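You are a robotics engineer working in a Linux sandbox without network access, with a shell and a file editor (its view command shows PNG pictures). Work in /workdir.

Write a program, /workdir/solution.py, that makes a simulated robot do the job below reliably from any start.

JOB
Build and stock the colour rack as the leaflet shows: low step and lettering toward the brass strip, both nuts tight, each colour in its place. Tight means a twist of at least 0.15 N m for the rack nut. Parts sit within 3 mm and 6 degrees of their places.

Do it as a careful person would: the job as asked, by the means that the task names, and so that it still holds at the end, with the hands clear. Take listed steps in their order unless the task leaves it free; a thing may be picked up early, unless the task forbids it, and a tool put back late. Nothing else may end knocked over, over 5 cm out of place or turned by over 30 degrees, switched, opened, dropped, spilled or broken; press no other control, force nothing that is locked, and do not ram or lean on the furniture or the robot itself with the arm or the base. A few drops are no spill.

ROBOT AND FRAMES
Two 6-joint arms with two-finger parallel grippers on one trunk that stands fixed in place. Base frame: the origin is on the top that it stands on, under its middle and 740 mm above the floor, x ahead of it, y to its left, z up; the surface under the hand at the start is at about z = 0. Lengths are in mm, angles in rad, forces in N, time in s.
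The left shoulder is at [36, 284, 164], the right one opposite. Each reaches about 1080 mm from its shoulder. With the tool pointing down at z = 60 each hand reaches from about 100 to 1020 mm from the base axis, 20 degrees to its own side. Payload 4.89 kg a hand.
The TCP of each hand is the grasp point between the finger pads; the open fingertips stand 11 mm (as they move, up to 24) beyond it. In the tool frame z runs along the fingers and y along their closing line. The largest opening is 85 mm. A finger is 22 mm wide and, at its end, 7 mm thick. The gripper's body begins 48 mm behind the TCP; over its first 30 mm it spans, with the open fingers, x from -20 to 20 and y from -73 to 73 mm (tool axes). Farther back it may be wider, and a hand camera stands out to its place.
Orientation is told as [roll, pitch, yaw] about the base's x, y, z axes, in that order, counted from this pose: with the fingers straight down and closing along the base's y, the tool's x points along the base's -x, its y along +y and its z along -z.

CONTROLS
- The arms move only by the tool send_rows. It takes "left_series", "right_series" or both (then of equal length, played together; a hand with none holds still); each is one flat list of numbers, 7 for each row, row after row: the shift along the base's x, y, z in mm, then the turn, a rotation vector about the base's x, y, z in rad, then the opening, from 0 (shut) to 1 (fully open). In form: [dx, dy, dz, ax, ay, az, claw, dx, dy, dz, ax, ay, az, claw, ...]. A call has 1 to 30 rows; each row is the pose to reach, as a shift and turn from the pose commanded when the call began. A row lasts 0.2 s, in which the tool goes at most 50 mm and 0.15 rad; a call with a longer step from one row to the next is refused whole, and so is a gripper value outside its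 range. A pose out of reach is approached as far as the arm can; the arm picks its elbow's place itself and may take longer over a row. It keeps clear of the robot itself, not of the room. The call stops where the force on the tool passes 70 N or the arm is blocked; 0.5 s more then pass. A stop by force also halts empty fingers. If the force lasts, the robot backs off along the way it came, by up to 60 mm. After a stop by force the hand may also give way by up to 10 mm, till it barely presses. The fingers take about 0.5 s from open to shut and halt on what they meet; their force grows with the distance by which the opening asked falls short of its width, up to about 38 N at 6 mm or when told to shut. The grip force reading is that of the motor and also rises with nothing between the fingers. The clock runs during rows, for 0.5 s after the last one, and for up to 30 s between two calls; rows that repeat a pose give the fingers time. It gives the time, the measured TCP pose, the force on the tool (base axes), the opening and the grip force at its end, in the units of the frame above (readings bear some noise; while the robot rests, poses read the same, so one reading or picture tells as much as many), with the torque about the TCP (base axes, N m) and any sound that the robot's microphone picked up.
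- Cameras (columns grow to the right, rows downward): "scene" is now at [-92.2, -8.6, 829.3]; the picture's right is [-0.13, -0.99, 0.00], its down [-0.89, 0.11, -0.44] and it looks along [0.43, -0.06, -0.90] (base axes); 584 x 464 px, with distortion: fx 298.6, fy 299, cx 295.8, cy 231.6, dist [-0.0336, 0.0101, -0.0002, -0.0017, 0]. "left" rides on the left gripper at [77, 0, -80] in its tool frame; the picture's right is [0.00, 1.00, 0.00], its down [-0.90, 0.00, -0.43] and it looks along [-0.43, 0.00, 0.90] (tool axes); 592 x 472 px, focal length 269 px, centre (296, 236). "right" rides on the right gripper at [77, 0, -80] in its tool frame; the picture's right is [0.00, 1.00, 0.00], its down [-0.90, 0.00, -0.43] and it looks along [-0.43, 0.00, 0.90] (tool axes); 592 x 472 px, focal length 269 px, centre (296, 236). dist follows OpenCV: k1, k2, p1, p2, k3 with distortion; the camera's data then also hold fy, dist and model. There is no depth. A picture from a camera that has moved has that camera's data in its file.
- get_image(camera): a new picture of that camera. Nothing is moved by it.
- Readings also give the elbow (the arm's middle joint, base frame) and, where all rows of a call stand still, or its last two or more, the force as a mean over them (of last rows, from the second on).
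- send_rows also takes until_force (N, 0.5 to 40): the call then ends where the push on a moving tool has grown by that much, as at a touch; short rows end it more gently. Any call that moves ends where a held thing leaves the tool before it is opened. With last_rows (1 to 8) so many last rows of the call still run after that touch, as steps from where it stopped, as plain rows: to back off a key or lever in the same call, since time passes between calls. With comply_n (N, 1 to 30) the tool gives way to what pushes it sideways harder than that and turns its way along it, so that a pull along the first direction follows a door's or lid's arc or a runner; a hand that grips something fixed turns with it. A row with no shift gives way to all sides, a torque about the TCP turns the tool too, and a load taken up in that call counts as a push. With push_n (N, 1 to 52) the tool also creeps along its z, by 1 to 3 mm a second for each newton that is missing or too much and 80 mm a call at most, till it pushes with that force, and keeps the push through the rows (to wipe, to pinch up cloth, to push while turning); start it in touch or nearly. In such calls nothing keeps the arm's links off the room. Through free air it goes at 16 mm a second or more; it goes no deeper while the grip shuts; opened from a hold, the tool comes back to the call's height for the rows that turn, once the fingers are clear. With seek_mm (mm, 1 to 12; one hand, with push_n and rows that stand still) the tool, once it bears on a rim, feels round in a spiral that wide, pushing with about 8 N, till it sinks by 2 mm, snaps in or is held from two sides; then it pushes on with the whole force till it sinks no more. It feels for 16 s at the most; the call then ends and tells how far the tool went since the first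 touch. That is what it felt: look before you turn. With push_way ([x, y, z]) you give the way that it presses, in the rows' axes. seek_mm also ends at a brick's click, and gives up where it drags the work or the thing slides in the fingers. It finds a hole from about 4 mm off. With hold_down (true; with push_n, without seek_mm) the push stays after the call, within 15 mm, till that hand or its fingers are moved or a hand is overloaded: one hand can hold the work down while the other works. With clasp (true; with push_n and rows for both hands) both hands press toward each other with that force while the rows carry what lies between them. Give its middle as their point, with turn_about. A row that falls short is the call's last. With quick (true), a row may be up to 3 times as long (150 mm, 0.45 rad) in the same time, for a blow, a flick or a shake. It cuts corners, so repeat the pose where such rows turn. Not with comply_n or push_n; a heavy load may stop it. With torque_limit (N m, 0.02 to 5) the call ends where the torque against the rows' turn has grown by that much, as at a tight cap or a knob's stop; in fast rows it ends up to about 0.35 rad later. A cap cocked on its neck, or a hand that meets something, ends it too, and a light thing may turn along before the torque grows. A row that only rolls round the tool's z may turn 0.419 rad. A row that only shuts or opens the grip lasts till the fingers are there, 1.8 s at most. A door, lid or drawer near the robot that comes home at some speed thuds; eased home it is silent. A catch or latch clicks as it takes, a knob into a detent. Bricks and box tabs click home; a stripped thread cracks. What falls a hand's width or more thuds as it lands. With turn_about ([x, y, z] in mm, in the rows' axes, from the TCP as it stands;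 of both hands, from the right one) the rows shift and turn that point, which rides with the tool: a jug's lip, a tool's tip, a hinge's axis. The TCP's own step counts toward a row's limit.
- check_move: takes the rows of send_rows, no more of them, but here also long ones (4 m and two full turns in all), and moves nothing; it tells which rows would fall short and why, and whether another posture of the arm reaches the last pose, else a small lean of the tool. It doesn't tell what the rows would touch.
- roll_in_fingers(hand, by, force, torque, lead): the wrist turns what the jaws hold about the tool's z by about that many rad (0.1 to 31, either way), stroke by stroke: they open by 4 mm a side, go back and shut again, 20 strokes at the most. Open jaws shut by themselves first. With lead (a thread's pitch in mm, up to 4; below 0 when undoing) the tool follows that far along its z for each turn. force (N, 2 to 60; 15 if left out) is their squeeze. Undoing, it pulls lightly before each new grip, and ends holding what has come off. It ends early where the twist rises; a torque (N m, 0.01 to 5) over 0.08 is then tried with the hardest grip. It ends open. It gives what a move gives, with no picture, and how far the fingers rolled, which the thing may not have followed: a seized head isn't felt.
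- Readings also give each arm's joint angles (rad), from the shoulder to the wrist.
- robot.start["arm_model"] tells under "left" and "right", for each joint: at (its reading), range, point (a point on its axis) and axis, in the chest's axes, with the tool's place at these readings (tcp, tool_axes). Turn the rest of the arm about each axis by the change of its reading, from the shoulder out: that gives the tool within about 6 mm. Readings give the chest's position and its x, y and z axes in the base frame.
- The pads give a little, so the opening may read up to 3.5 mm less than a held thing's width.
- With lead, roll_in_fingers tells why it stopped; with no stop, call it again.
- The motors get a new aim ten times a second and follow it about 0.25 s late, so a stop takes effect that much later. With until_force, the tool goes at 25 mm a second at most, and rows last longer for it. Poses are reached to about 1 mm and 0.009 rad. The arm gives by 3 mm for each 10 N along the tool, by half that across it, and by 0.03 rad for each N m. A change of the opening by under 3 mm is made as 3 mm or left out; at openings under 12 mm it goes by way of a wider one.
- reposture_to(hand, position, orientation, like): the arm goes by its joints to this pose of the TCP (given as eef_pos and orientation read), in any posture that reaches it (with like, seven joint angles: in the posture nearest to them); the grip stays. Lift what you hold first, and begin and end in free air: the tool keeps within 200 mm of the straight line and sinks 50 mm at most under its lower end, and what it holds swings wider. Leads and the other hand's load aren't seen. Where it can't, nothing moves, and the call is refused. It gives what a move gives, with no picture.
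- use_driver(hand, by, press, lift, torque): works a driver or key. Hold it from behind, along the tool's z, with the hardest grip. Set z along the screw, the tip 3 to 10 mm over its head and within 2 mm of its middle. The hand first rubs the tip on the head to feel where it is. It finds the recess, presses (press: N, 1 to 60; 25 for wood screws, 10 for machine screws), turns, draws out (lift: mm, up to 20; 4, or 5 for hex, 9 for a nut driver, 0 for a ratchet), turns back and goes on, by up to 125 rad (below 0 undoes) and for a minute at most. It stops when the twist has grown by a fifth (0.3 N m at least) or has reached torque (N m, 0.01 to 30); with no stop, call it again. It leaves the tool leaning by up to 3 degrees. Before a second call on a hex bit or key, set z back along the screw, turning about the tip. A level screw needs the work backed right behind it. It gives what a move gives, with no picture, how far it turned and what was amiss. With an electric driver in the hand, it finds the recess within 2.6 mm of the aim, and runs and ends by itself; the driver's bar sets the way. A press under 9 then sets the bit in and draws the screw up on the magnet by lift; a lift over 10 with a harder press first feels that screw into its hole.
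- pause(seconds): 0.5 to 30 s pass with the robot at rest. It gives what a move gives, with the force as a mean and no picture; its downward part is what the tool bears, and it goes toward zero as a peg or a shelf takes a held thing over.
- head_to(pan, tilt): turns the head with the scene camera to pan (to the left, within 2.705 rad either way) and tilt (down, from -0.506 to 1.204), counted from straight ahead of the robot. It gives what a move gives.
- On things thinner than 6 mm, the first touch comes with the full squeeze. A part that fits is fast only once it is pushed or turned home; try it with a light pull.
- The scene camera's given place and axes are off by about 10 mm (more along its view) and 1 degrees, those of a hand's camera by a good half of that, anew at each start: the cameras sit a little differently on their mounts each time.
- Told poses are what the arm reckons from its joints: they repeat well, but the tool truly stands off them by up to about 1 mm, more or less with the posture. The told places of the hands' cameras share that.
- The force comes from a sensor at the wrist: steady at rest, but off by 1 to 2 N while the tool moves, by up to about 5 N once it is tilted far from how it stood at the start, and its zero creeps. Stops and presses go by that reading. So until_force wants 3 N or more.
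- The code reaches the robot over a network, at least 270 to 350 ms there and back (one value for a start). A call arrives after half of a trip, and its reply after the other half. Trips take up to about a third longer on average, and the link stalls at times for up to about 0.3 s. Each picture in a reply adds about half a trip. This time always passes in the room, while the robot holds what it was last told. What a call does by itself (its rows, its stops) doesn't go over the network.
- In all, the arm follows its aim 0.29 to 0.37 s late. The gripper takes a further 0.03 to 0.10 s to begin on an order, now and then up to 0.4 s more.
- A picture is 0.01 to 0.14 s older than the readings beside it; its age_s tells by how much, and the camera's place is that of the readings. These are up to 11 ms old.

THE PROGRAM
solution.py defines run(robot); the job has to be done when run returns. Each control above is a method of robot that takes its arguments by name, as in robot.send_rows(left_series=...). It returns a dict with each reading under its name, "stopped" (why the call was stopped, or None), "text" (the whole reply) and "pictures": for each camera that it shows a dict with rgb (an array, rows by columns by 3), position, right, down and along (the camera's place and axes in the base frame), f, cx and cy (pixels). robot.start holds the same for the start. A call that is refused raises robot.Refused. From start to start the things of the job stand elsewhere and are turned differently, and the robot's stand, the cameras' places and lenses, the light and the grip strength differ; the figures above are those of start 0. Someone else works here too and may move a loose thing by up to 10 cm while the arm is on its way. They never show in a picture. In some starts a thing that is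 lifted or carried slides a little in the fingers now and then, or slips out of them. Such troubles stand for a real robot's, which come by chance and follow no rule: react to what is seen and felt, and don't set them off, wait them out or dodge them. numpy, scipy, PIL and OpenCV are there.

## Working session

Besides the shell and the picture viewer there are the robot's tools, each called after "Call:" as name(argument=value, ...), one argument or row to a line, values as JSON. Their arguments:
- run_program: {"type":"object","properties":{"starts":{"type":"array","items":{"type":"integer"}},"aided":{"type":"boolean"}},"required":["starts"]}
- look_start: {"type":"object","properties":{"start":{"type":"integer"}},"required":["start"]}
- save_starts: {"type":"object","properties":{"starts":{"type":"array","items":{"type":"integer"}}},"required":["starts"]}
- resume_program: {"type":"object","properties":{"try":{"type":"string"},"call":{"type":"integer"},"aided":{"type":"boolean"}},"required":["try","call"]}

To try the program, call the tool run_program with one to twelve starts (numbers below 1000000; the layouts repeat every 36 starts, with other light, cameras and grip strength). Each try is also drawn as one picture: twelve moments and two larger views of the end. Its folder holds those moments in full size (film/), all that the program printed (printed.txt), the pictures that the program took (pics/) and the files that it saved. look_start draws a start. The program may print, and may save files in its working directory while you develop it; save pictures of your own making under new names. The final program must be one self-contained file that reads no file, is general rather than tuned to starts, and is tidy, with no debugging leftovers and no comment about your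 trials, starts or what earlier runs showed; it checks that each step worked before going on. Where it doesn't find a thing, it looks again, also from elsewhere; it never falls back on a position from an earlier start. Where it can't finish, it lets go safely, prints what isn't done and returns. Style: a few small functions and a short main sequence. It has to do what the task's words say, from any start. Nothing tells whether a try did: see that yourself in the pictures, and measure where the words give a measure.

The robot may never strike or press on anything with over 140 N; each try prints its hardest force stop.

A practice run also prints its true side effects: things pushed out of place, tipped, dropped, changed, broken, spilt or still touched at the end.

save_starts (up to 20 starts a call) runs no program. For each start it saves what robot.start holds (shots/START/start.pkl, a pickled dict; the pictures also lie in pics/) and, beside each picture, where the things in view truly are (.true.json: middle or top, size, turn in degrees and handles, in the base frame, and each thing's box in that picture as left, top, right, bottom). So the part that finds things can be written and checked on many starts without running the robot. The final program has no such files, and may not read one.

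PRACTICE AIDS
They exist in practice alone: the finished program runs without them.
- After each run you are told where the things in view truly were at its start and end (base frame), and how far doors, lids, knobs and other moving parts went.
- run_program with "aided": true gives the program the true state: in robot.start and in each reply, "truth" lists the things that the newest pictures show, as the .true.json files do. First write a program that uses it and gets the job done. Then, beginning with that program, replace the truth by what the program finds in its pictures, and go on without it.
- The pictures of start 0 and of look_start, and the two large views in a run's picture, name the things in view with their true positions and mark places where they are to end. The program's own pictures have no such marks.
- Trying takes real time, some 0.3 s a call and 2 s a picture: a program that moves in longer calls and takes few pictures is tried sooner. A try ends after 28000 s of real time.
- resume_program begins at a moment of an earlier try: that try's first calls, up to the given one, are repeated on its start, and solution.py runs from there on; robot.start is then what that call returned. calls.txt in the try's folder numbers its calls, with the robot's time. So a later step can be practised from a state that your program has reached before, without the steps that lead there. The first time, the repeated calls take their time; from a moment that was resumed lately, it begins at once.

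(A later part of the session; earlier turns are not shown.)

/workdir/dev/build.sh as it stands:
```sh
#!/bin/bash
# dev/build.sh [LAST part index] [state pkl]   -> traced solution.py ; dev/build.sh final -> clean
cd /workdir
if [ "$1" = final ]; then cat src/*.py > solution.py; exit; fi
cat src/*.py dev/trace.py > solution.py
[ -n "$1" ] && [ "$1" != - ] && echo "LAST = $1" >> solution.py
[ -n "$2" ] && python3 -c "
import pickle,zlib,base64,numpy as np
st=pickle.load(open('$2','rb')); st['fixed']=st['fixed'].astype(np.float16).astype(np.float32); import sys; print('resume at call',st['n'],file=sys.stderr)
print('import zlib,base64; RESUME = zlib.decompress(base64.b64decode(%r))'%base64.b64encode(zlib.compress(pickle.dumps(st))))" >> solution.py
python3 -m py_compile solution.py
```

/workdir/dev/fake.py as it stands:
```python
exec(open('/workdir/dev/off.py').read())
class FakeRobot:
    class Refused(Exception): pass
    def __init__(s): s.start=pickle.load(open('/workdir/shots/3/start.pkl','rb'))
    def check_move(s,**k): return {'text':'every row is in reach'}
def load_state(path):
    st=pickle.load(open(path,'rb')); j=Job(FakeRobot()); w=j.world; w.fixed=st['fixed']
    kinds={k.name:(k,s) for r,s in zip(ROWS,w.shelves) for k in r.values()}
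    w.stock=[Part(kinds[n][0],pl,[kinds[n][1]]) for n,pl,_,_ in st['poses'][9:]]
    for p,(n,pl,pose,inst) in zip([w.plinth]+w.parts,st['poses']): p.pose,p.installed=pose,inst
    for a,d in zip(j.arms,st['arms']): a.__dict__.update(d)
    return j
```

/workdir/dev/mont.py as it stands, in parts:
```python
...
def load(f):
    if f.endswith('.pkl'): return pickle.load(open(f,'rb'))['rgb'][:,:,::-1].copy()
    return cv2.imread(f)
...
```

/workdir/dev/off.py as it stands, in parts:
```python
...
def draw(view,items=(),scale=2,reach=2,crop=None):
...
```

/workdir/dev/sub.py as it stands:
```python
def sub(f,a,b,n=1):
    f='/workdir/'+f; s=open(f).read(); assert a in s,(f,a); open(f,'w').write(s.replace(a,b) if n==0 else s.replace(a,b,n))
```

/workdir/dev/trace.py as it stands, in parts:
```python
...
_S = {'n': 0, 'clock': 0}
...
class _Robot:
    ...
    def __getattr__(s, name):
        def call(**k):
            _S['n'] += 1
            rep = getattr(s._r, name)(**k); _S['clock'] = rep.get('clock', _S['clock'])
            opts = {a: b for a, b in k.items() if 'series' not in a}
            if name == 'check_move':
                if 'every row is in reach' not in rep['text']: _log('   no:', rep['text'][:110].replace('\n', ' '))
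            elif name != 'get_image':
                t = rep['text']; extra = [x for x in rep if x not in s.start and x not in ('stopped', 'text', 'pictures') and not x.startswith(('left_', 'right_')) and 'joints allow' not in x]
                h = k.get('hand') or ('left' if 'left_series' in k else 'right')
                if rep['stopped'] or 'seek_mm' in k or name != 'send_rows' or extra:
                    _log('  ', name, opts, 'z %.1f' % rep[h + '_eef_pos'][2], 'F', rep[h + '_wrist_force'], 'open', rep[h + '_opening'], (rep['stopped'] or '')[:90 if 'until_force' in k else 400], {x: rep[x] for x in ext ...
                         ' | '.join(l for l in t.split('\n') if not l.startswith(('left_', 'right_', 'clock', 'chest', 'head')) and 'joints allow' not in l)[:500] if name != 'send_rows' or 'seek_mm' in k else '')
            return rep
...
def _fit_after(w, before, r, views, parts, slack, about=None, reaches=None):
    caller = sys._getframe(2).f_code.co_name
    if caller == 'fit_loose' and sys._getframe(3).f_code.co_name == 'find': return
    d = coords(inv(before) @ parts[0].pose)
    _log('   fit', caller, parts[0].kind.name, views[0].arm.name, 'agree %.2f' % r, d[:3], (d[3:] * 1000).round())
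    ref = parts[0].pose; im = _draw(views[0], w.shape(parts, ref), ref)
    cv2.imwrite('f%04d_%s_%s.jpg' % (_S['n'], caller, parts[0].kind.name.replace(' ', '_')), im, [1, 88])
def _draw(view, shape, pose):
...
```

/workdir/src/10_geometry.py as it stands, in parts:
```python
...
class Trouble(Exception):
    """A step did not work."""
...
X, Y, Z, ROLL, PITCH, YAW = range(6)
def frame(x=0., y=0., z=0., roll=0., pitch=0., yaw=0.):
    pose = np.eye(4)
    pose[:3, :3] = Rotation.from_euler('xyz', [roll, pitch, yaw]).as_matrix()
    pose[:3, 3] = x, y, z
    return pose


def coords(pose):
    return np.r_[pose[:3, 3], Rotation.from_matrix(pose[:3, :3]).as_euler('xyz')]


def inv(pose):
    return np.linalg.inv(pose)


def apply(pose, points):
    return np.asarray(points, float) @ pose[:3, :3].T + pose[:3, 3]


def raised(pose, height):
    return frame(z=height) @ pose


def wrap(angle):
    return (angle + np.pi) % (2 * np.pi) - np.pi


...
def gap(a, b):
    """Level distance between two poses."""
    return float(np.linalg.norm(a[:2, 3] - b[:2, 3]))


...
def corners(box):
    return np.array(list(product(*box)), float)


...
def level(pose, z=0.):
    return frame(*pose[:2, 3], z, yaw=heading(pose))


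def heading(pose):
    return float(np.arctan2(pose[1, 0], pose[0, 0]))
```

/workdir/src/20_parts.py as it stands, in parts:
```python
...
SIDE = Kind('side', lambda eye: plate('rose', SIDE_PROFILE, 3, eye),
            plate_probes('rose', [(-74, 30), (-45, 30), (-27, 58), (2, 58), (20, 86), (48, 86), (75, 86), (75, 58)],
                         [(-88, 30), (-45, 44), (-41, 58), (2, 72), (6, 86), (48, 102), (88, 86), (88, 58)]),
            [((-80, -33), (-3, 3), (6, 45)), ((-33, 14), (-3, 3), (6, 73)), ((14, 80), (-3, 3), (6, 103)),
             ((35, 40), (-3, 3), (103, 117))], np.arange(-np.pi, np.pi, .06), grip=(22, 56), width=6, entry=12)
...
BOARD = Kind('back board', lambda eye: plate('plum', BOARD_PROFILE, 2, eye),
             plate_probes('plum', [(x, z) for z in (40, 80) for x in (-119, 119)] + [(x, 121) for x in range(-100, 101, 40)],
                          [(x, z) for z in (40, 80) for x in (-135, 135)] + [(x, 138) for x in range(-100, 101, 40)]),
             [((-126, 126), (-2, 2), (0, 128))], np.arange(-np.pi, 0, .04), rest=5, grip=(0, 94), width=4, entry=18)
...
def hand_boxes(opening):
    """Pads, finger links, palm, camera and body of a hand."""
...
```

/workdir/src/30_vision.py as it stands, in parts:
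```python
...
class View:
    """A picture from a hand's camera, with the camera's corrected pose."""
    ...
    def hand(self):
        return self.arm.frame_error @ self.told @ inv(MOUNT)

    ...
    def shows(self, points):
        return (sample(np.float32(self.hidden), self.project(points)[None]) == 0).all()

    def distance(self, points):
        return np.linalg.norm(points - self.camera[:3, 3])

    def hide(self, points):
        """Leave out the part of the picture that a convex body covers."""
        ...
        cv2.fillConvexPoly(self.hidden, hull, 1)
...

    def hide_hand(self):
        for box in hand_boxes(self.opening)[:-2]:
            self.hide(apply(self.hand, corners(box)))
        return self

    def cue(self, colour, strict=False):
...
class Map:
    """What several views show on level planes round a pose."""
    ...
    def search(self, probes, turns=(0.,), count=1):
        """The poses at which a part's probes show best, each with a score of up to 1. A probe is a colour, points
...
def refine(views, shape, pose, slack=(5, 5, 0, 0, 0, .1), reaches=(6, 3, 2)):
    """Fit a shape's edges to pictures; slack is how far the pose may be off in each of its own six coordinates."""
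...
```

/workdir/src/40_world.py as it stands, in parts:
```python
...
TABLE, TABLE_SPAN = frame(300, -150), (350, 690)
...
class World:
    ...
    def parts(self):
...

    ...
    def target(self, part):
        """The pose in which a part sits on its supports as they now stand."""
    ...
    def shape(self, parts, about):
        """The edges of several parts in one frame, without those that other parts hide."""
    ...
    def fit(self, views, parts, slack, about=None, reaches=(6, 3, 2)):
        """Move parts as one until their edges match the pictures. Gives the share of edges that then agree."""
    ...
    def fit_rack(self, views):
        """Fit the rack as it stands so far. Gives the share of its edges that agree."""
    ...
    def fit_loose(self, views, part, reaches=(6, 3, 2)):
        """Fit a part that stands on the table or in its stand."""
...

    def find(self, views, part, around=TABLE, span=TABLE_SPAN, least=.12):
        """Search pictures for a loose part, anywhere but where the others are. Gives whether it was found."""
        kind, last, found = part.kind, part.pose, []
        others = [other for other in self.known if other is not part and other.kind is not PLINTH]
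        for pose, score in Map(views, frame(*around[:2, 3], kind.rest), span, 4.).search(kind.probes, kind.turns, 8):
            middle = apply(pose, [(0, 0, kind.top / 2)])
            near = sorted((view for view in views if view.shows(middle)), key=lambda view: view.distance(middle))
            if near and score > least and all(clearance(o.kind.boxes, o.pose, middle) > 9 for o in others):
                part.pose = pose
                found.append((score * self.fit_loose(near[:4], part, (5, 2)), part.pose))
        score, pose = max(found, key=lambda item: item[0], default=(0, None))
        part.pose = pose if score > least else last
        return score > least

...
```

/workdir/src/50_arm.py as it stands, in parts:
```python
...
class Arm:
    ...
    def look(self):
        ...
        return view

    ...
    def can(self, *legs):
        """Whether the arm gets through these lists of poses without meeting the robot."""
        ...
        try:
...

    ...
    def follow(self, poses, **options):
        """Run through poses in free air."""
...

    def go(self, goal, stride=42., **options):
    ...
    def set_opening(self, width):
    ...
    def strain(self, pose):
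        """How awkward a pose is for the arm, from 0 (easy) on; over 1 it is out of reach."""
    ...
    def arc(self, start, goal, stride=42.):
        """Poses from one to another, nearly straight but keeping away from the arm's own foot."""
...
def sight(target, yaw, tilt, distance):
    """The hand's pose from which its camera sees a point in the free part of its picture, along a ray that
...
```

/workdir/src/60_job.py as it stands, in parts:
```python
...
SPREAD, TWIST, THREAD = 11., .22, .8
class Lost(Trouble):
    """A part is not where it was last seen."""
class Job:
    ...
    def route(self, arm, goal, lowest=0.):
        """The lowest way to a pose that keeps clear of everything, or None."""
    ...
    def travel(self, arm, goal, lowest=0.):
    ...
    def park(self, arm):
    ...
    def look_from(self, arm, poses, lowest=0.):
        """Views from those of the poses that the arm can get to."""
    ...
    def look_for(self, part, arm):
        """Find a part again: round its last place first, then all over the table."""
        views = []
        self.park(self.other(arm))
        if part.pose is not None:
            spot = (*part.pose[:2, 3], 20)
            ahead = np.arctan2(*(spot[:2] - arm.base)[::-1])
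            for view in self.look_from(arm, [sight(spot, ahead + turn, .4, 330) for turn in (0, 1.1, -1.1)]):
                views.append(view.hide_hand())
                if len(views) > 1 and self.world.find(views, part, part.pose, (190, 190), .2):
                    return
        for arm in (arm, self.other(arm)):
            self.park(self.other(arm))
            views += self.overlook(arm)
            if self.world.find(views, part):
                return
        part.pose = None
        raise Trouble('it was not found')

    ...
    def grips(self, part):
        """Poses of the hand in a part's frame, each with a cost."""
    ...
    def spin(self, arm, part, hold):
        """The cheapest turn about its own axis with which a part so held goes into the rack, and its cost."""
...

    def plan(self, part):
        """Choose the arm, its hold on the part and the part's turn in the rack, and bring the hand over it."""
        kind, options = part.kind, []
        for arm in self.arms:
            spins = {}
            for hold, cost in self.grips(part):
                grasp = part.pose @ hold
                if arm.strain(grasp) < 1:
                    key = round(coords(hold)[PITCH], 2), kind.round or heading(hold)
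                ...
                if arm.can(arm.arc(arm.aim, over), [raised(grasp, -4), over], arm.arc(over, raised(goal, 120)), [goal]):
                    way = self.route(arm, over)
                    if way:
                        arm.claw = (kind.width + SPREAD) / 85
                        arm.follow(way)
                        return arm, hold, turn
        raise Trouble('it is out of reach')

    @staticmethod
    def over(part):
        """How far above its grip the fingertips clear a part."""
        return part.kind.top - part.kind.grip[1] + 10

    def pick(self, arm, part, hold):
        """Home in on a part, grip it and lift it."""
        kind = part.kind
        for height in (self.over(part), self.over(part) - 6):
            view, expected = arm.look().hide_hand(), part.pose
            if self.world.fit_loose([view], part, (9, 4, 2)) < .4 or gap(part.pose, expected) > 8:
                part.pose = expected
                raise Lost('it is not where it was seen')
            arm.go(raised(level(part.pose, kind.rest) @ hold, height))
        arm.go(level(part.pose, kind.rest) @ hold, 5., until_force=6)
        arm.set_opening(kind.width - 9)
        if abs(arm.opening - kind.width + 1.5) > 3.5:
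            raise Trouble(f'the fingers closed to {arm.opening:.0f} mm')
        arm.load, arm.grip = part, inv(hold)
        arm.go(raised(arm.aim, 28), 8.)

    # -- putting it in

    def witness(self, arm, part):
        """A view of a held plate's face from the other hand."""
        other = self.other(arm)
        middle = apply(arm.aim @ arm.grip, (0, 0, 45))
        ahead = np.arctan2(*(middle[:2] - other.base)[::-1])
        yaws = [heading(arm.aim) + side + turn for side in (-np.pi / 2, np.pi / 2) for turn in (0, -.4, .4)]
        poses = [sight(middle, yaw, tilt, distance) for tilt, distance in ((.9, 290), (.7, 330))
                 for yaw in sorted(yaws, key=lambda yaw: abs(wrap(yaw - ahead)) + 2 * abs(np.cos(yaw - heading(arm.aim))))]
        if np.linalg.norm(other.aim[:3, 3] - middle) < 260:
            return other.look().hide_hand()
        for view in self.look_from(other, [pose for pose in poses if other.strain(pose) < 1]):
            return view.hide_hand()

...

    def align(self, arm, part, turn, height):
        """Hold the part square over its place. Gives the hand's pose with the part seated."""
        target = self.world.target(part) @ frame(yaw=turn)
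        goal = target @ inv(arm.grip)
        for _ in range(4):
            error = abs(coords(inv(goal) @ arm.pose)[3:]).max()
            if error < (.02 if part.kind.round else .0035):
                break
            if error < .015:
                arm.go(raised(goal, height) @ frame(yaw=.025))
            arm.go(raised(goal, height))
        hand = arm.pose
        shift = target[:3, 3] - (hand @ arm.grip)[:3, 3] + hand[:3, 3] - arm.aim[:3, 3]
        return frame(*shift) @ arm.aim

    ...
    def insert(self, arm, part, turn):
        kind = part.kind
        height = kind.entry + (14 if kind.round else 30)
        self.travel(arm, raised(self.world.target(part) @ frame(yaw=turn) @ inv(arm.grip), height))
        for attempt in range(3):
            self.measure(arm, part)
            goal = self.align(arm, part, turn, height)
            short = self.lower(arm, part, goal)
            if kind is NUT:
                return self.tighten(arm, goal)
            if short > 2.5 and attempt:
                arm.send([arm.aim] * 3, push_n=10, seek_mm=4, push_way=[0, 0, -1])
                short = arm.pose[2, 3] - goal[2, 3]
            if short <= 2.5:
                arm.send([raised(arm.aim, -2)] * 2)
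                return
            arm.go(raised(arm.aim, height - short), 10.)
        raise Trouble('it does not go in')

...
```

```bash
cd /workdir; cat runs/012_start3/log.txt | cut -c1-220
```

```text
[72 129s] find green bottle False False
[72 129s] survey plinth(377,-111) side(344,125) side(347,73) shelf(328,-391) shelf(363,-458) shelf(313,-310) nut(466,124) nut(390,274) back(560,-403) red(327,346) orange(147,109) blue(463,172) black(252,203) beige(115,17
[72 129s] ==== part 0 side
[75 146s]  plan left hand [366.78 126.43  80.7    0.     0.     0.04] turn 0.00
[76 146s]    fit fit_loose side left agree 0.64 [ 0.25 -2.03  0.  ] [0. 0. 3.]
[78 149s]    fit fit_loose side left agree 0.76 [0.35 0.37 0.  ] [0. 0. 2.]
[82 158s]  picked, opening 6.0 F [0.3, 0.2, -1.0]
[89 172s]    fit fit_rack plinth right agree 1.00 [ 0.27 -0.25  0.42] [ 0. -0. -0.]
[89 172s]    fit measure side right agree 0.63 [-0.5  -0.04  0.43] [-0. -5. -0.]
[89 172s]    fit fit_rack plinth left agree 0.98 [ 0.12 -0.03  0.68] [-0. -0. -1.]
[97 186s]    send_rows {'until_force': 4} z 82.6 F [0.6, 0.0, 1.0] open 6.0 stopped in row 12 (left hand): the force on the tool changed by as much as was asked; the  {'stopped in row 12 (left hand)': "the force on the t
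[97 186s]  lower: short 0.1 F [0.6, 0.0, 1.0]
[107 206s]    fit fit_rack plinth left agree 1.00 [-0.25  0.24 -0.92] [ 0.  0. -0.]
[107 206s]    fit inspect side left agree 0.86 [ 0.74  0.74 -0.21] [2. 5. 2.]
[107 206s]    fit inspect side left agree 0.85 [ 0.15 -0.17  0.  ] [ 0.  0. -2.]
[107 206s]  seated [ 0.89  0.57  0.   -0.    0.   -0.01]
[107 206s] ==== part 1 side
[110 210s]  plan left hand [368.98  74.1   80.7    0.     0.     0.05] turn 0.00
[111 210s]    fit fit_loose side left agree 0.76 [ 0.03 -1.67  0.  ] [ 0.  0. -2.]
[113 212s]    fit fit_loose side left agree 0.80 [0.03 0.39 0.  ] [0. 0. 1.]
[117 222s]  picked, opening 6.0 F [0.5, -0.3, -1.2]
[124 235s]    fit fit_rack plinth right agree 0.67 [ 0.82 -2.22  2.95] [ 0.  1. -4.]
[124 235s]    fit measure side right agree 0.79 [-0.87 -0.04  0.8 ] [0. 2. 0.]
[124 235s]    fit fit_rack plinth left agree 0.88 [-0.47  1.66  0.54] [ 0. -0.  9.]
[126 240s]    send_rows {'until_force': 4} z 89.7 F [0.3, 0.1, -1.7] open 6.0 stopped in row 10 (left hand): the force on the tool changed by as much as was asked; the  {'stopped in row 10 (left hand)': "the force on the
[126 240s]  lower: short 4.7 F [0.3, 0.1, -1.7]
[129 242s]    fit fit_rack plinth right agree 0.61 [ 0.04 -0.22  1.8 ] [ 3.  2. -6.]
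[129 242s]    fit measure side right agree 0.78 [-0.66 -0.1   2.33] [-0.  2.  0.]
[129 242s]    fit fit_rack plinth left agree 0.95 [0.13 0.62 0.66] [ 0. -0.  6.]
[131 248s]  lower: short -1.1 F [0.0, 0.7, 2.6]
[141 266s]    fit fit_rack plinth left agree 0.93 [-0.67  0.12 -0.72] [ 0.  1. -4.]
[141 266s]    fit inspect side left agree 0.83 [ 1.15 -0.79  0.18] [-0.  3. -2.]
[141 266s]    fit inspect side left agree 0.88 [-0.01 -0.   -0.  ] [-0.  0.  0.]
[141 266s]    fit inspect side left agree 0.85 [ 0.18 -0.06 -0.  ] [0. 0. 1.]
[141 266s]  seated [ 1.33 -0.85 -0.    0.    0.   -0.06]
[141 266s] ==== part 2 shelf
[143 266s]    no: left hand would fall short: row 8, 9, 10, 11, 12 (row 8: the arm would meet the other arm; short by 35.0 mm an
[144 266s]    no: left hand would fall short: row 7, 8, 9, 10, 11, 12, 13, 14 (row 7: the arm would meet the other arm; short by
[145 266s]    no: left hand would fall short: row 8, 9, 10, 11, 12, 13, 14, 15, 16 (row 8: the arm would meet the other arm; sho
[146 266s]    no: left hand would fall short: row 10, 11, 12, 13, 14, 15, 16, 17 (row 10: the arm would meet the other arm; shor
[147 266s]    no: left hand would fall short: row 10, 11, 12, 13, 14, 15, 16, 17, 18 (row 10: the arm would meet the other arm; 
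[148 266s]    no: left hand would fall short: row 11, 12, 13, 14, 15, 16, 17, 18, 19, 20 (row 11: joint 3 at its end (1 is at th
[150 266s]    no: left hand would fall short: row 8, 9, 10, 11, 12, 13 (row 8: the arm would meet the other arm; short by 40.0 m
[151 266s]    no: left hand would fall short: row 8, 9, 10, 11, 12, 13, 14 (row 8: the arm would meet the other arm; short by 44
[152 266s]    no: left hand would fall short: row 9, 10, 11, 12, 13, 14, 15, 16 (row 9: the arm would meet the other arm; short 
[153 266s]    no: left hand would fall short: row 10, 11, 12, 13, 14, 15, 16, 17 (row 10: the arm would meet the other arm; shor
[154 266s]    no: left hand would fall short: row 10, 11, 12, 13, 14, 15, 16, 17, 18 (row 10: the arm would meet the other arm; 
[155 266s]    no: left hand would fall short: row 11, 12, 13, 14, 15, 16, 17, 18, 19, 20 (row 11: joint 3 at its end (1 is at th
[159 287s]    no: right hand would fall short: row 6, 7, 8 (row 6: the arm would meet the robot's body; short by 65.0 mm and 0.1
[161 287s]    no: left hand would fall short: row 10, 11, 12, 13, 14, 15 (row 10: the arm would meet the other arm; short by 108
[162 287s]    no: left hand would fall short: row 10, 11, 12, 13, 14, 15 (row 10: the arm would meet the other arm; short by 107
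[163 287s]    no: left hand would fall short: row 10, 11, 12, 13, 14, 15 (row 10: the arm would meet the other arm; short by 107
[164 287s]    no: left hand would fall short: row 10, 11, 12, 13, 14, 15, 16 (row 10: the arm would meet the other arm; short by
[165 287s]    no: left hand would fall short: row 10, 11, 12, 13, 14, 15, 16 (row 10: the arm would meet the other arm; short by
[166 287s]    no: left hand would fall short: row 10, 11, 12, 13, 14, 15, 16 (row 10: the arm would meet the other arm; short by
[167 287s]    no: right hand would fall short: row 4, 5, 6, 7, 8, 9, 10, 11, 12, 13, 14, 15 (row 4: the arm would meet the robot
[169 287s]    no: left hand would fall short: row 10, 11, 12, 13, 14, 15 (row 10: the arm would meet the other arm; short by 119
[170 287s]    no: left hand would fall short: row 10, 11, 12, 13, 14, 15 (row 10: the arm would meet the other arm; short by 118
[171 287s]    no: left hand would fall short: row 11, 12, 13, 14, 15, 16 (row 11: the arm would meet the other arm; short by 117
[172 287s]    no: left hand would fall short: row 10, 11, 12, 13, 14, 15, 16 (row 10: the arm would meet the other arm; short by
[173 287s]    no: left hand would fall short: row 10, 11, 12, 13, 14, 15, 16 (row 10: the arm would meet the other arm; short by
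[174 287s]    no: left hand would fall short: row 11, 12, 13, 14, 15, 16, 17 (row 11: the arm would meet the other arm; short by
[175 287s]    no: left hand would fall short: row 8 (row 8: the arm would meet the robot's body; short by 45.0 mm and 0.0 rad; a
[177 287s]    no: left hand would fall short: row 10, 11 (row 10: joint 3 at its end (1 is at the shoulder); short by 50.0 mm an
[178 287s]    no: left hand would fall short: row 10, 11 (row 10: joint 3 at its end (1 is at the shoulder); short by 47.0 mm an
[179 287s]    no: left hand would fall short: row 10, 11 (row 10: joint 3 at its end (1 is at the shoulder); short by 44.0 mm an
[180 287s]    no: left hand would fall short: row 10, 11 (row 10: joint 3 at its end (1 is at the shoulder); short by 84.0 mm an
[181 287s]    no: left hand would fall short: row 10, 11 (row 10: joint 3 at its end (1 is at the shoulder); short by 80.0 mm an
[182 287s]    no: left hand would fall short: row 10, 11 (row 10: joint 3 at its end (1 is at the shoulder); short by 73.0 mm an
[186 309s]  plan right hand [ 328.12 -391.16   24.09    0.      0.     -0.01] turn 0.00
[187 309s]    fit fit_loose shelf right agree 0.85 [-0.29  0.39  0.  ] [0. 0. 1.]
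[189 311s]    fit fit_loose shelf right agree 0.21 [-0.01  0.33  0.  ] [0. 0. 6.]
[189 311s] !! pick it is not where it was seen
[190 311s]    no: right hand would fall short: row 8, 9 (row 8: the arm would meet the robot's body; short by 6.0 mm and 0.035 r
[191 311s]    no: right hand would fall short: row 13, 14 (row 13: the arm would meet the robot's body; short by 12.0 mm and 0.0
[192 311s]    no: right hand would fall short: row 8, 9 (row 8: the arm would meet the robot's body; short by 4.0 mm and 0.035 r
[193 311s]    no: right hand would fall short: row 13, 14 (row 13: the arm would meet the robot's body; short by 11.0 mm and 0.0
[194 311s]    no: right hand would fall short: row 9, 10, 11 (row 9: the arm would meet the robot's body; short by 3.0 mm and 0.
[195 311s]    no: right hand would fall short: row 14, 15, 16 (row 14: the arm would meet the robot's body; short by 9.0 mm and 
[201 324s] find shelf True [ 357.23 -398.21    0.      0.      0.     -0.01]
[201 324s] !! plan it is out of reach
```

```bash
cd /workdir/runs/012_start3; ls *.jpg | tr '\n' ' '; python3 ../../dev/mont.py f0089_measure_side.jpg f0124_fit_rack_plinth.jpg f0124_measure_side.jpg f0141_fit_rack_plinth.jpg -o /tmp/m.png -s 0.7 -c 2
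```

```text
f0076_fit_loose_side.jpg f0078_fit_loose_side.jpg f0089_fit_rack_plinth.jpg f0089_measure_side.jpg f0107_fit_rack_plinth.jpg f0107_inspect_side.jpg f0111_fit_loose_side.jpg f0113_fit_loose_side.jpg f0124_fit_rack_plinth.jpg f0124_measure_side.jpg f0129_fit_rack_plinth.jpg f0129_measure_side.jpg f0141_fit_rack_plinth.jpg f0141_inspect_side.jpg f0187_fit_loose_shelf.jpg f0189_fit_loose_shelf.jpg 
```

View /tmp/m.png

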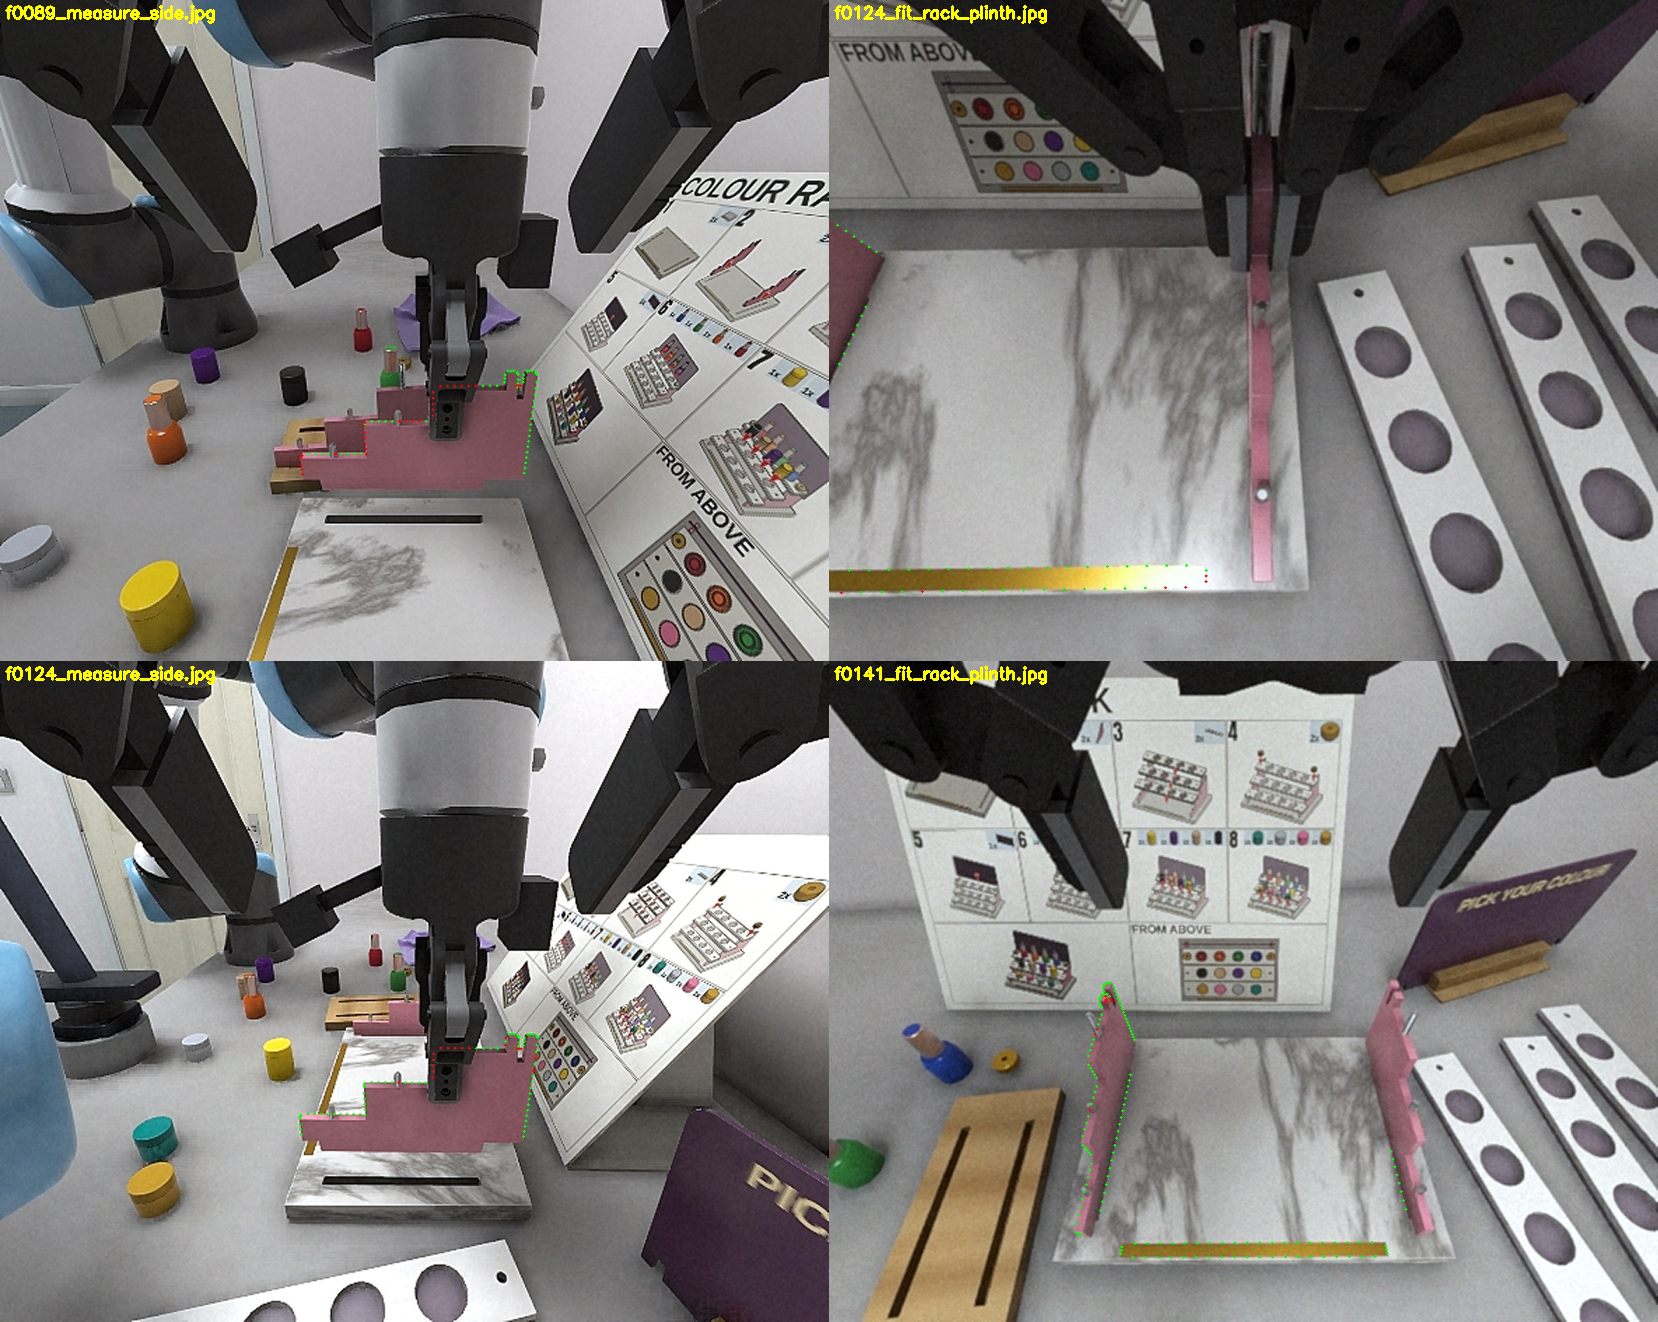

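```bash
cd /workdir/runs/012_start3; ls pics | head -60 | tr '\n' ' '; cat pics/004_left.json pics/004_right.json 2>/dev/null | head -50 | tr -d '\n '; head -8 calls.txt
```

```text
000_left.json 000_left.png 000_right.json 000_right.png 000_scene.json 000_scene.png 008_right.json 008_right.png 012_right.json 012_right.png 016_right.json 016_right.png 020_right.json 020_right.png 023_right.json 023_right.png 027_right.json 027_right.png 031_right.json 031_right.png 034_right.json 034_right.png 038_right.json 038_right.png 041_right.json 041_right.png 045_right.json 045_right.png 049_right.json 049_right.png 058_left.json 058_left.png 062_left.json 062_left.png 065_left.json 065_left.png 069_left.json 069_left.png 073_left.json 073_left.png 076_left.json 076_left.png 080_left.json 080_left.png 084_left.json 084_left.png 087_left.json 087_left.png 091_left.json 091_left.png 096_left.json 096_left.png 099_left.json 099_left.png 111_right.json 111_right.png 112_left.json 112_left.png 126_left.json 126_left.png 1 0.2 s check_move
2 7.3 s send_rows
3 12.7 s send_rows
4 13.1 s check_move
5 16.7 s send_rows
6 17.0 s get_image
7 19.2 s check_move
8 23.4 s send_rows
```

```bash
cd /workdir; cat runs/012_start3/pics/008_right.json | tr -d '\n '; echo; ls runs/012_start3/pics/*.png | wc -l; grep -c get_image runs/012_start3/calls.txt; grep get_image runs/012_start3/calls.txt | head -30 | cut -d' ' -f1 | tr '\n' ' '; ls runs/012_start3/pics/*.png | xargs -n1 basename | tr '\n' ' '
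```

```text
{"position":[315.1,-80.7,421.4],"right":[0.0022,1.0,-0.0005],"down":[0.8849,-0.0017,0.4659],"along":[0.4658,-0.0015,-0.8849],"f":268.9,"cx":296.0,"cy":236.0,"age_s":0.037}
43
40
6 9 12 15 18 21 24 27 30 33 36 39 45 48 51 54 57 60 63 66 69 72 76 78 88 89 101 107 111 113 000_left.png 000_right.png 000_scene.png 008_right.png 012_right.png 016_right.png 020_right.png 023_right.png 027_right.png 031_right.png 034_right.png 038_right.png 041_right.png 045_right.png 049_right.png 058_left.png 062_left.png 065_left.png 069_left.png 073_left.png 076_left.png 080_left.png 084_left.png 087_left.png 091_left.png 096_left.png 099_left.png 111_right.png 112_left.png 126_left.png 133_left.png 137_left.png 140_left.png 152_right.png 153_left.png 157_right.png 158_left.png 165_left.png 172_left.png 220_right.png 223_right.png 232_right.png 235_right.png 
```

```bash
cd /workdir; cat >> dev/fake.py <<'E'
import json
def pic(j,path,opening=85.):
    d=json.load(open(path.replace('.png','.json'))); d['rgb']=cv2.imread(path)[:,:,::-1]
    arm=j.arms['left' in os.path.basename(path)]; v=View(d,arm); v.opening=opening; v.path=os.path.basename(path); return v
def survey_views(j,run):
    n=pickle.load(open(run+'/state00.pkl','rb'))['n']
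    k=sum('get_image' in l and int(l.split()[0])<=n for l in open(run+'/calls.txt'))
    P=sorted((p for p in glob.glob(run+'/pics/*.png') if '/000_' not in p),key=lambda p:int(os.path.basename(p).split('_')[0]))[:k]
    return [pic(j,p).hide_hand() for p in P]
E
python3 - <<'E'
exec(open('dev/fake.py').read())
run='runs/012_start3'
j=load_state(run+'/state00.pkl'); w=j.world; V=survey_views(j,run)
part=[p for p in w.stock if 'green' in p.kind.name][0]; kind=part.kind
for pose,score in Map(V,TABLE,TABLE_SPAN,4.).search(kind.probes,kind.turns,4):
    middle=apply(pose,[(0,0,34)]); near=sorted((v for v in V if v.shows(middle)),key=lambda v:v.distance(middle))
    part.pose=pose; print(coords(pose),score,[v.path for v in near[:4]], near and w.fit_loose(near[:4],part,(5,2)), coords(part.pose))
part.pose=frame(373,205); middle=apply(part.pose,[(0,0,34)])
ims=[]
for v in V:
    if v.shows(middle):
        im=draw(v,[(kind.shape,part.pose)],3,crop=30); ims.append(cv2.resize(im,(300,300))); print(v.path,v.distance(middle))
cv2.imwrite('/tmp/m.png',np.hstack(ims[:6]))
E
```

```text
[370. 204.   0.   0.   0.   0.] 0.30640825629234314 ['087_left.png', '084_left.png', '027_right.png', '008_right.png'] 0.504950495049505 [373.788 206.668   0.      0.      0.      0.   ]
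[ 578. -116.    0.    0.    0.    0.] 0.05283443257212639 ['031_right.png', '034_right.png', '023_right.png', '016_right.png'] 0.0873015873015873 [ 576.685 -119.303    0.       0.       0.       0.   ]
[378. 248.   0.   0.   0.   0.] 0.049011845141649246 ['087_left.png', '084_left.png', '008_right.png', '091_left.png'] 0.06751054852320675 [373.483 241.571   0.      0.      0.      0.   ]
[378. 276.   0.   0.   0.   0.] 0.04208199307322502 ['038_right.png', '087_left.png', '084_left.png', '091_left.png'] 0.07575757575757576 [379.135 280.042   0.      0.      0.      0.   ]
008_right.png 475.85707108005886
027_right.png 474.81319754072297
058_left.png 486.04069509223405
062_left.png 501.1352441487139
084_left.png 454.23868905918704
087_left.png 402.38462547612505
091_left.png 529.9558027865534
```

View /tmp/m.png

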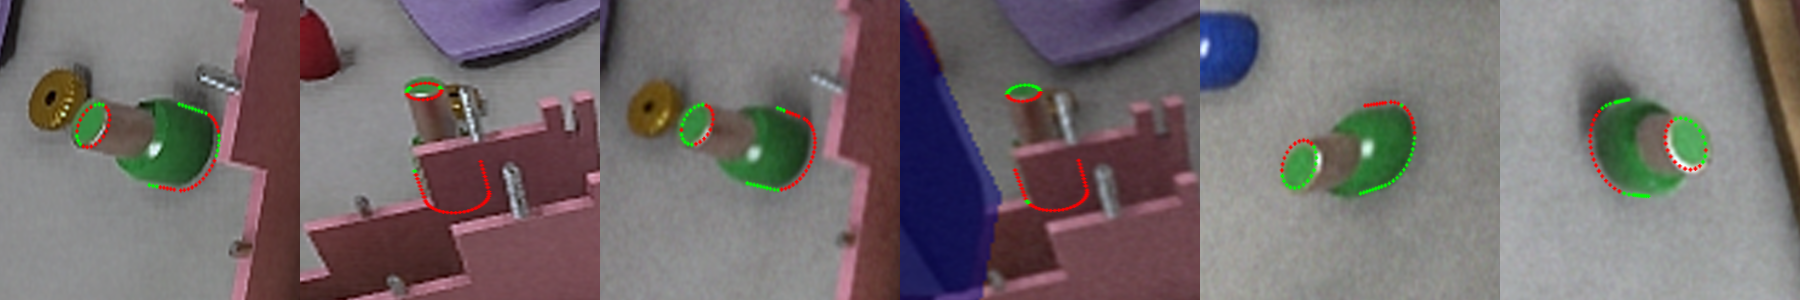

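```bash
cd /workdir; python3 - <<'E'
exec(open('dev/sub.py').read())
sub('src/40_world.py',"span=TABLE_SPAN, least=.12):","span=TABLE_SPAN, least=.05):")
sub('src/40_world.py',"if near and score > least and","if near and score > .1 and")
sub('src/60_job.py',"(190, 190), .2)","(190, 190), .12)")
s=open('src/60_job.py').read()
a=s.index('    def plan(self, part):'); b=s.index('    @staticmethod\n    def over')
s=s[:a]+'''    def options(self, arm, part, loose):
        """The ways in which an arm could take a loose part for a place in the rack: cost, hold and turn."""
        kind, spins = part.kind, {}
        for hold, cost in self.grips(part):
            grasp = loose.pose @ hold
            if arm.strain(grasp) < 1:
                key = round(coords(hold)[PITCH], 2), kind.round or heading(hold)
                if key not in spins:
                    spins[key] = [*self.spin(arm, part, hold), heading(hold)]
                extra, turn, yaw = spins[key]
                room = turn is not None and self.room(arm, [grasp, raised(grasp, 30)], kind.width + SPREAD, loose)
                if room > 1.5:
                    cost += (extra + arm.strain(grasp) + .4 * (gap(arm.aim, arm.parking) < 20) + 3 / room
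                             + .15 * abs(wrap(heading(grasp) - heading(self.world.plinth.pose))))
                    yield cost, hold, turn + yaw - heading(hold)

    def plan(self, part):
        """Choose among like parts, choose the arm, its hold and the part's turn in the rack, and bring the hand
        over the part."""
        alike = [loose for loose in self.world.known if loose.kind is part.kind and not loose.installed]
        options = [(*option, arm, loose) for loose in alike for arm in self.arms
                   for option in self.options(arm, part, loose)]
        for _, hold, turn, arm, loose in sorted(options, key=lambda option: option[0]):
            grasp, goal = loose.pose @ hold, self.world.target(part) @ frame(yaw=turn) @ hold
            over = raised(grasp, self.over(part) + 70)
            self.park(self.other(arm))
            if arm.can(arm.arc(arm.aim, over), [raised(grasp, -4), over], arm.arc(over, raised(goal, 120)), [goal]):
                way = self.route(arm, over)
                if way:
                    part.pose, loose.pose = loose.pose, part.pose
                    arm.claw = (part.kind.width + SPREAD) / 85
                    arm.follow(way)
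                    return arm, hold, turn
        raise Trouble('it is out of reach')

'''+s[b:]
a=s.index('    def pick(self'); b=s.index('    # -- putting it in')
s=s[:a]+'''    def pick(self, arm, part, hold):
        """Home in on a part, grip it and lift it."""
        kind = part.kind
        for height, slack in (self.over(part), 8), (0, 4), (None, 2.5):
            view, expected = arm.look().hide_hand(), part.pose
            if self.world.fit_loose([view], part, (9, 4, 2)) < .4 or gap(part.pose, expected) > slack:
                part.pose = expected
                arm.go(raised(level(part.pose, kind.rest) @ hold, self.over(part) + 20), 15.)
                raise Lost('it is not where it was seen')
            if height is not None:
                arm.go(raised(level(part.pose, kind.rest) @ hold, height or self.over(part) - 6))
            if height == 0:
                arm.go(level(part.pose, kind.rest) @ hold, 5., until_force=6)
        arm.set_opening(kind.width - 9)
        if abs(arm.opening - kind.width + 1.5) > 3.5:
            raise Trouble(f'the fingers closed to {arm.opening:.0f} mm')
        arm.load, arm.grip = part, inv(hold)
        arm.go(raised(arm.aim, 28), 8.)

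'''+s[b:]
a=s.index('    def witness(self'); b=s.index('    def align(self')
s=s[:a]+'''    def witness(self, arm):
        """A view of a held plate's face from the other hand."""
        other = self.other(arm)
        middle = apply(arm.aim @ arm.grip, (0, 0, 45))
        ahead = np.arctan2(*(middle[:2] - other.base)[::-1])
        yaws = [heading(arm.aim) + side + turn for side in (-np.pi / 2, np.pi / 2) for turn in (0, -.4, .4)]
        poses = [sight(middle, yaw, tilt, distance) for tilt, distance in ((.9, 290), (.7, 330))
                 for yaw in sorted(yaws, key=lambda yaw: abs(wrap(yaw - ahead)) + 2 * abs(np.cos(yaw - heading(arm.aim))))]
        near = np.linalg.norm(other.aim[:3, 3] - middle) < 260
        for view in [other.look()] if near else self.look_from(other, [p for p in poses if other.strain(p) < 1]):
            return view.hide_hand().hide_hand(arm)

    def measure(self, arm, part):
        """See how the part sits in the fingers and where the rack stands."""
        world, kind = self.world, part.kind
        part.pose = arm.aim @ arm.grip
        second = kind in (SIDE, BOARD) and self.witness(arm)
        view = arm.look().hide_hand()
        part.pose = view.hand @ arm.grip
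        if world.fit_rack([view]) < .3:
            raise Trouble('the rack is not where it was seen')
        if part in world.stock:
            world.fit([view], part.supports, (.5, .5, .3, 0, 0, .004), reaches=(2, 2))
        if second:
            rack = world.plinth.pose
            shift = refine([second], world.shape(world.rack, rack), rack, (2, 2, .3, 0, 0, .002), (4, 2)) @ inv(rack)
            part.pose = shift @ part.pose
            held = world.fit([second], [part], (5, .3, 5, 0, .06, 0), shift @ view.hand, (12, 6, 3, 2))
            part.pose = inv(shift) @ part.pose
        else:
            held = world.fit([view], [part], (3, .3, 2, 0, .03, .004 * (not kind.round)), view.hand, (12, 6, 3, 2))
        if held < .3:
            raise Trouble('it is not seen in the fingers')
        arm.grip = inv(view.hand) @ part.pose

'''+s[b:]
s=s.replace('''        self.travel(arm, raised(self.world.target(part) @ frame(yaw=turn) @ inv(arm.grip), height))
        for attempt in range(3):
''','''        aside = frame(y=-22 * np.sign(part.place[1, 3]) * (kind is SIDE))
        for attempt in range(3):
            self.travel(arm, raised(self.world.target(part) @ aside @ frame(yaw=turn) @ inv(arm.grip), height))
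''')
open('src/60_job.py','w').write(s)
sub('src/30_vision.py','''    def hide_hand(self):
        for box in hand_boxes(self.opening)[:-2]:
            self.hide(apply(self.hand, corners(box)))
        return self
''','''    def hide_hand(self, other=None):
        """Leave out the fingers of the hand that took the picture, or of the other arm."""
        pose, opening = (other.pose, other.opening) if other else (self.hand, self.opening)
        for box in hand_boxes(opening)[:-2]:
            self.hide(apply(pose, corners(box)))
        return self
''')
sub('dev/trace.py',"'f%04d_%s_%s.jpg' % (_S['n'], caller, parts[0].kind.name.replace(' ', '_'))","'f%04d_%s_%s.jpg' % (_S['n'], caller, parts[0].kind.name.split()[-1])")
sub('dev/trace.py',"and 'joints allow' not in x]","and 'joints allow' not in x and 'stopped in' not in x]")
E
dev/build.sh 8
```

```text
(no output)
```

Call:
run_program(
  starts=[1,4],
)

```text
start 1: the program ran to its end; ended at 351 s after 171 calls; force stops 0; side effects: cr shelf2 is still touched; picture: runs/013_start1/film.png
truly, at the start (base frame, mm): marble plinth middle [402.0, -186.0, 9.0], turned -90.0 degrees; stepped side middle [337.0, 75.0, 62.0], turned -93.0 degrees; stepped side middle [334.0, 23.0, 62.0], turned -93.0 degrees; rack shelf middle [368.0, -366.0, 6.0], turned 0.0 degrees; rack shelf middle [311.0, -442.0, 6.0], turned 0.0 degrees; rack shelf middle [379.0, -603.0, 6.0], turned -48.0 degrees; back board middle [596.0, -447.0, 69.0], turned -106.0 degrees; gold glitter pot middle [71.0, -116.0, 13.0], turned -180.0 degrees; pink glitter pot middle [148.0, -205.0, 13.0], turned -10.0 degrees; silver glitter pot middle [131.0, -136.0, 13.0], turned 127.0 degrees; teal glitter pot middle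 [271.0, -268.0, 13.0], turned 100.0 degrees; black powder jar middle [287.0, 215.0, 21.0], turned -153.0 degrees; beige powder jar middle [484.0, 53.0, 21.0], turned -5.0 degrees; purple powder jar middle [250.0, -153.0, 21.0], turned 171.0 degrees; yellow powder jar middle [193.0, 34.0, 21.0], turned 6.0 degrees; red lacquer bottle middle [411.0, 142.0, 34.0], turned -108.0 degrees
truly, at the end (base frame, mm): marble plinth middle [401.0, -186.0, 9.0], turned -89.0 degrees; stepped side middle [406.0, -300.0, 64.0], turned -89.0 degrees; stepped side middle [403.0, -72.0, 64.0], turned -90.0 degrees; rack shelf middle [368.0, -366.0, 6.0], turned 0.0 degrees; rack shelf middle [311.0, -442.0, 6.0], turned 0.0 degrees; rack shelf middle [348.0, -188.0, 83.0], turned 91.0 degrees; back board middle [596.0, -447.0, 69.0], turned -106.0 degrees; gold glitter pot middle [71.0, -116.0, 13.0], turned -180.0 degrees; pink glitter pot middle [148.0, -205.0, 13.0], turned -10.0 degrees; silver glitter pot middle [131.0, -136.0, 13.0], turned 127.0 degrees; teal glitter pot middle [271.0, -268.0, 13.0], turned 100.0 degrees; black powder jar middle [287.0, 215.0, 21.0], turned -153.0 degrees; beige powder jar middle [484.0, 53.0, 21.0], turned -5.0 degrees; purple powder jar middle [250.0, -153.0, 21.0], turned 171.0 degrees; yellow powder jar middle [193.0, 34.0, 21.0], turned 6.0 degrees; red lacquer bottle middle [411.0, 142.0, 34.0], turned -108.0 degrees
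Not done: the rack is not where it was seen

start 4: the program ran to its end; ended at 509 s after 276 calls; force stops 0; side effects: none; picture: runs/013_start4/film.png
truly, at the start (base frame, mm): marble plinth middle [417.0, -168.0, 9.0], turned -94.0 degrees; stepped side middle [385.0, 70.0, 62.0], turned -93.0 degrees; stepped side middle [382.0, 18.0, 62.0], turned -93.0 degrees; rack shelf middle [319.0, -359.0, 6.0], turned -2.0 degrees; rack shelf middle [304.0, -620.0, 6.0], turned 1.0 degrees; rack shelf middle [281.0, -513.0, 6.0], turned -4.0 degrees; back board middle [594.0, -447.0, 69.0], turned -59.0 degrees; gold glitter pot middle [460.0, -432.0, 13.0], turned 39.0 degrees; pink glitter pot middle [121.0, -220.0, 13.0], turned 70.0 degrees; silver glitter pot middle [276.0, -65.0, 13.0], turned 35.0 degrees; teal glitter pot middle [247.0, -165.0, 13.0], turned -54.0 degrees; black powder jar middle [157.0, -157.0, 21.0], turned 141.0 degrees; beige powder jar middle [135.0, 98.0, 21.0], turned 164.0 degrees; purple powder jar middle [417.0, 187.0, 21.0], turned 43.0 degrees; yellow powder jar middle [183.0, 180.0, 21.0], turned -66.0 degrees; red lacquer bottle middle [117.0, 35.0, 34.0], turned -30.0 degrees
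truly, at the end (base frame, mm): marble plinth middle [417.0, -168.0, 9.0], turned -94.0 degrees; stepped side middle [413.0, -282.0, 64.0], turned -94.0 degrees; stepped side middle [427.0, -54.0, 64.0], turned -94.0 degrees; rack shelf middle [411.0, -167.0, 72.0], turned 86.0 degrees; rack shelf middle [364.0, -164.0, 44.0], turned 86.0 degrees; rack shelf middle [458.0, -170.0, 100.0], turned 86.0 degrees; back board middle [594.0, -447.0, 69.0], turned -59.0 degrees; gold glitter pot middle [460.0, -432.0, 13.0], turned 39.0 degrees; pink glitter pot middle [121.0, -220.0, 13.0], turned 70.0 degrees; silver glitter pot middle [276.0, -65.0, 13.0], turned 35.0 degrees; teal glitter pot middle [247.0, -165.0, 13.0], turned -54.0 degrees; black powder jar middle [157.0, -157.0, 21.0], turned 141.0 degrees; beige powder jar middle [135.0, 98.0, 21.0], turned 164.0 degrees; purple powder jar middle [417.0, 187.0, 21.0], turned 43.0 degrees; yellow powder jar middle [183.0, 180.0, 21.0], turned -66.0 degrees; red lacquer bottle middle [117.0, 35.0, 34.0], turned -30.0 degrees
Not done: it does not sit in its place
```

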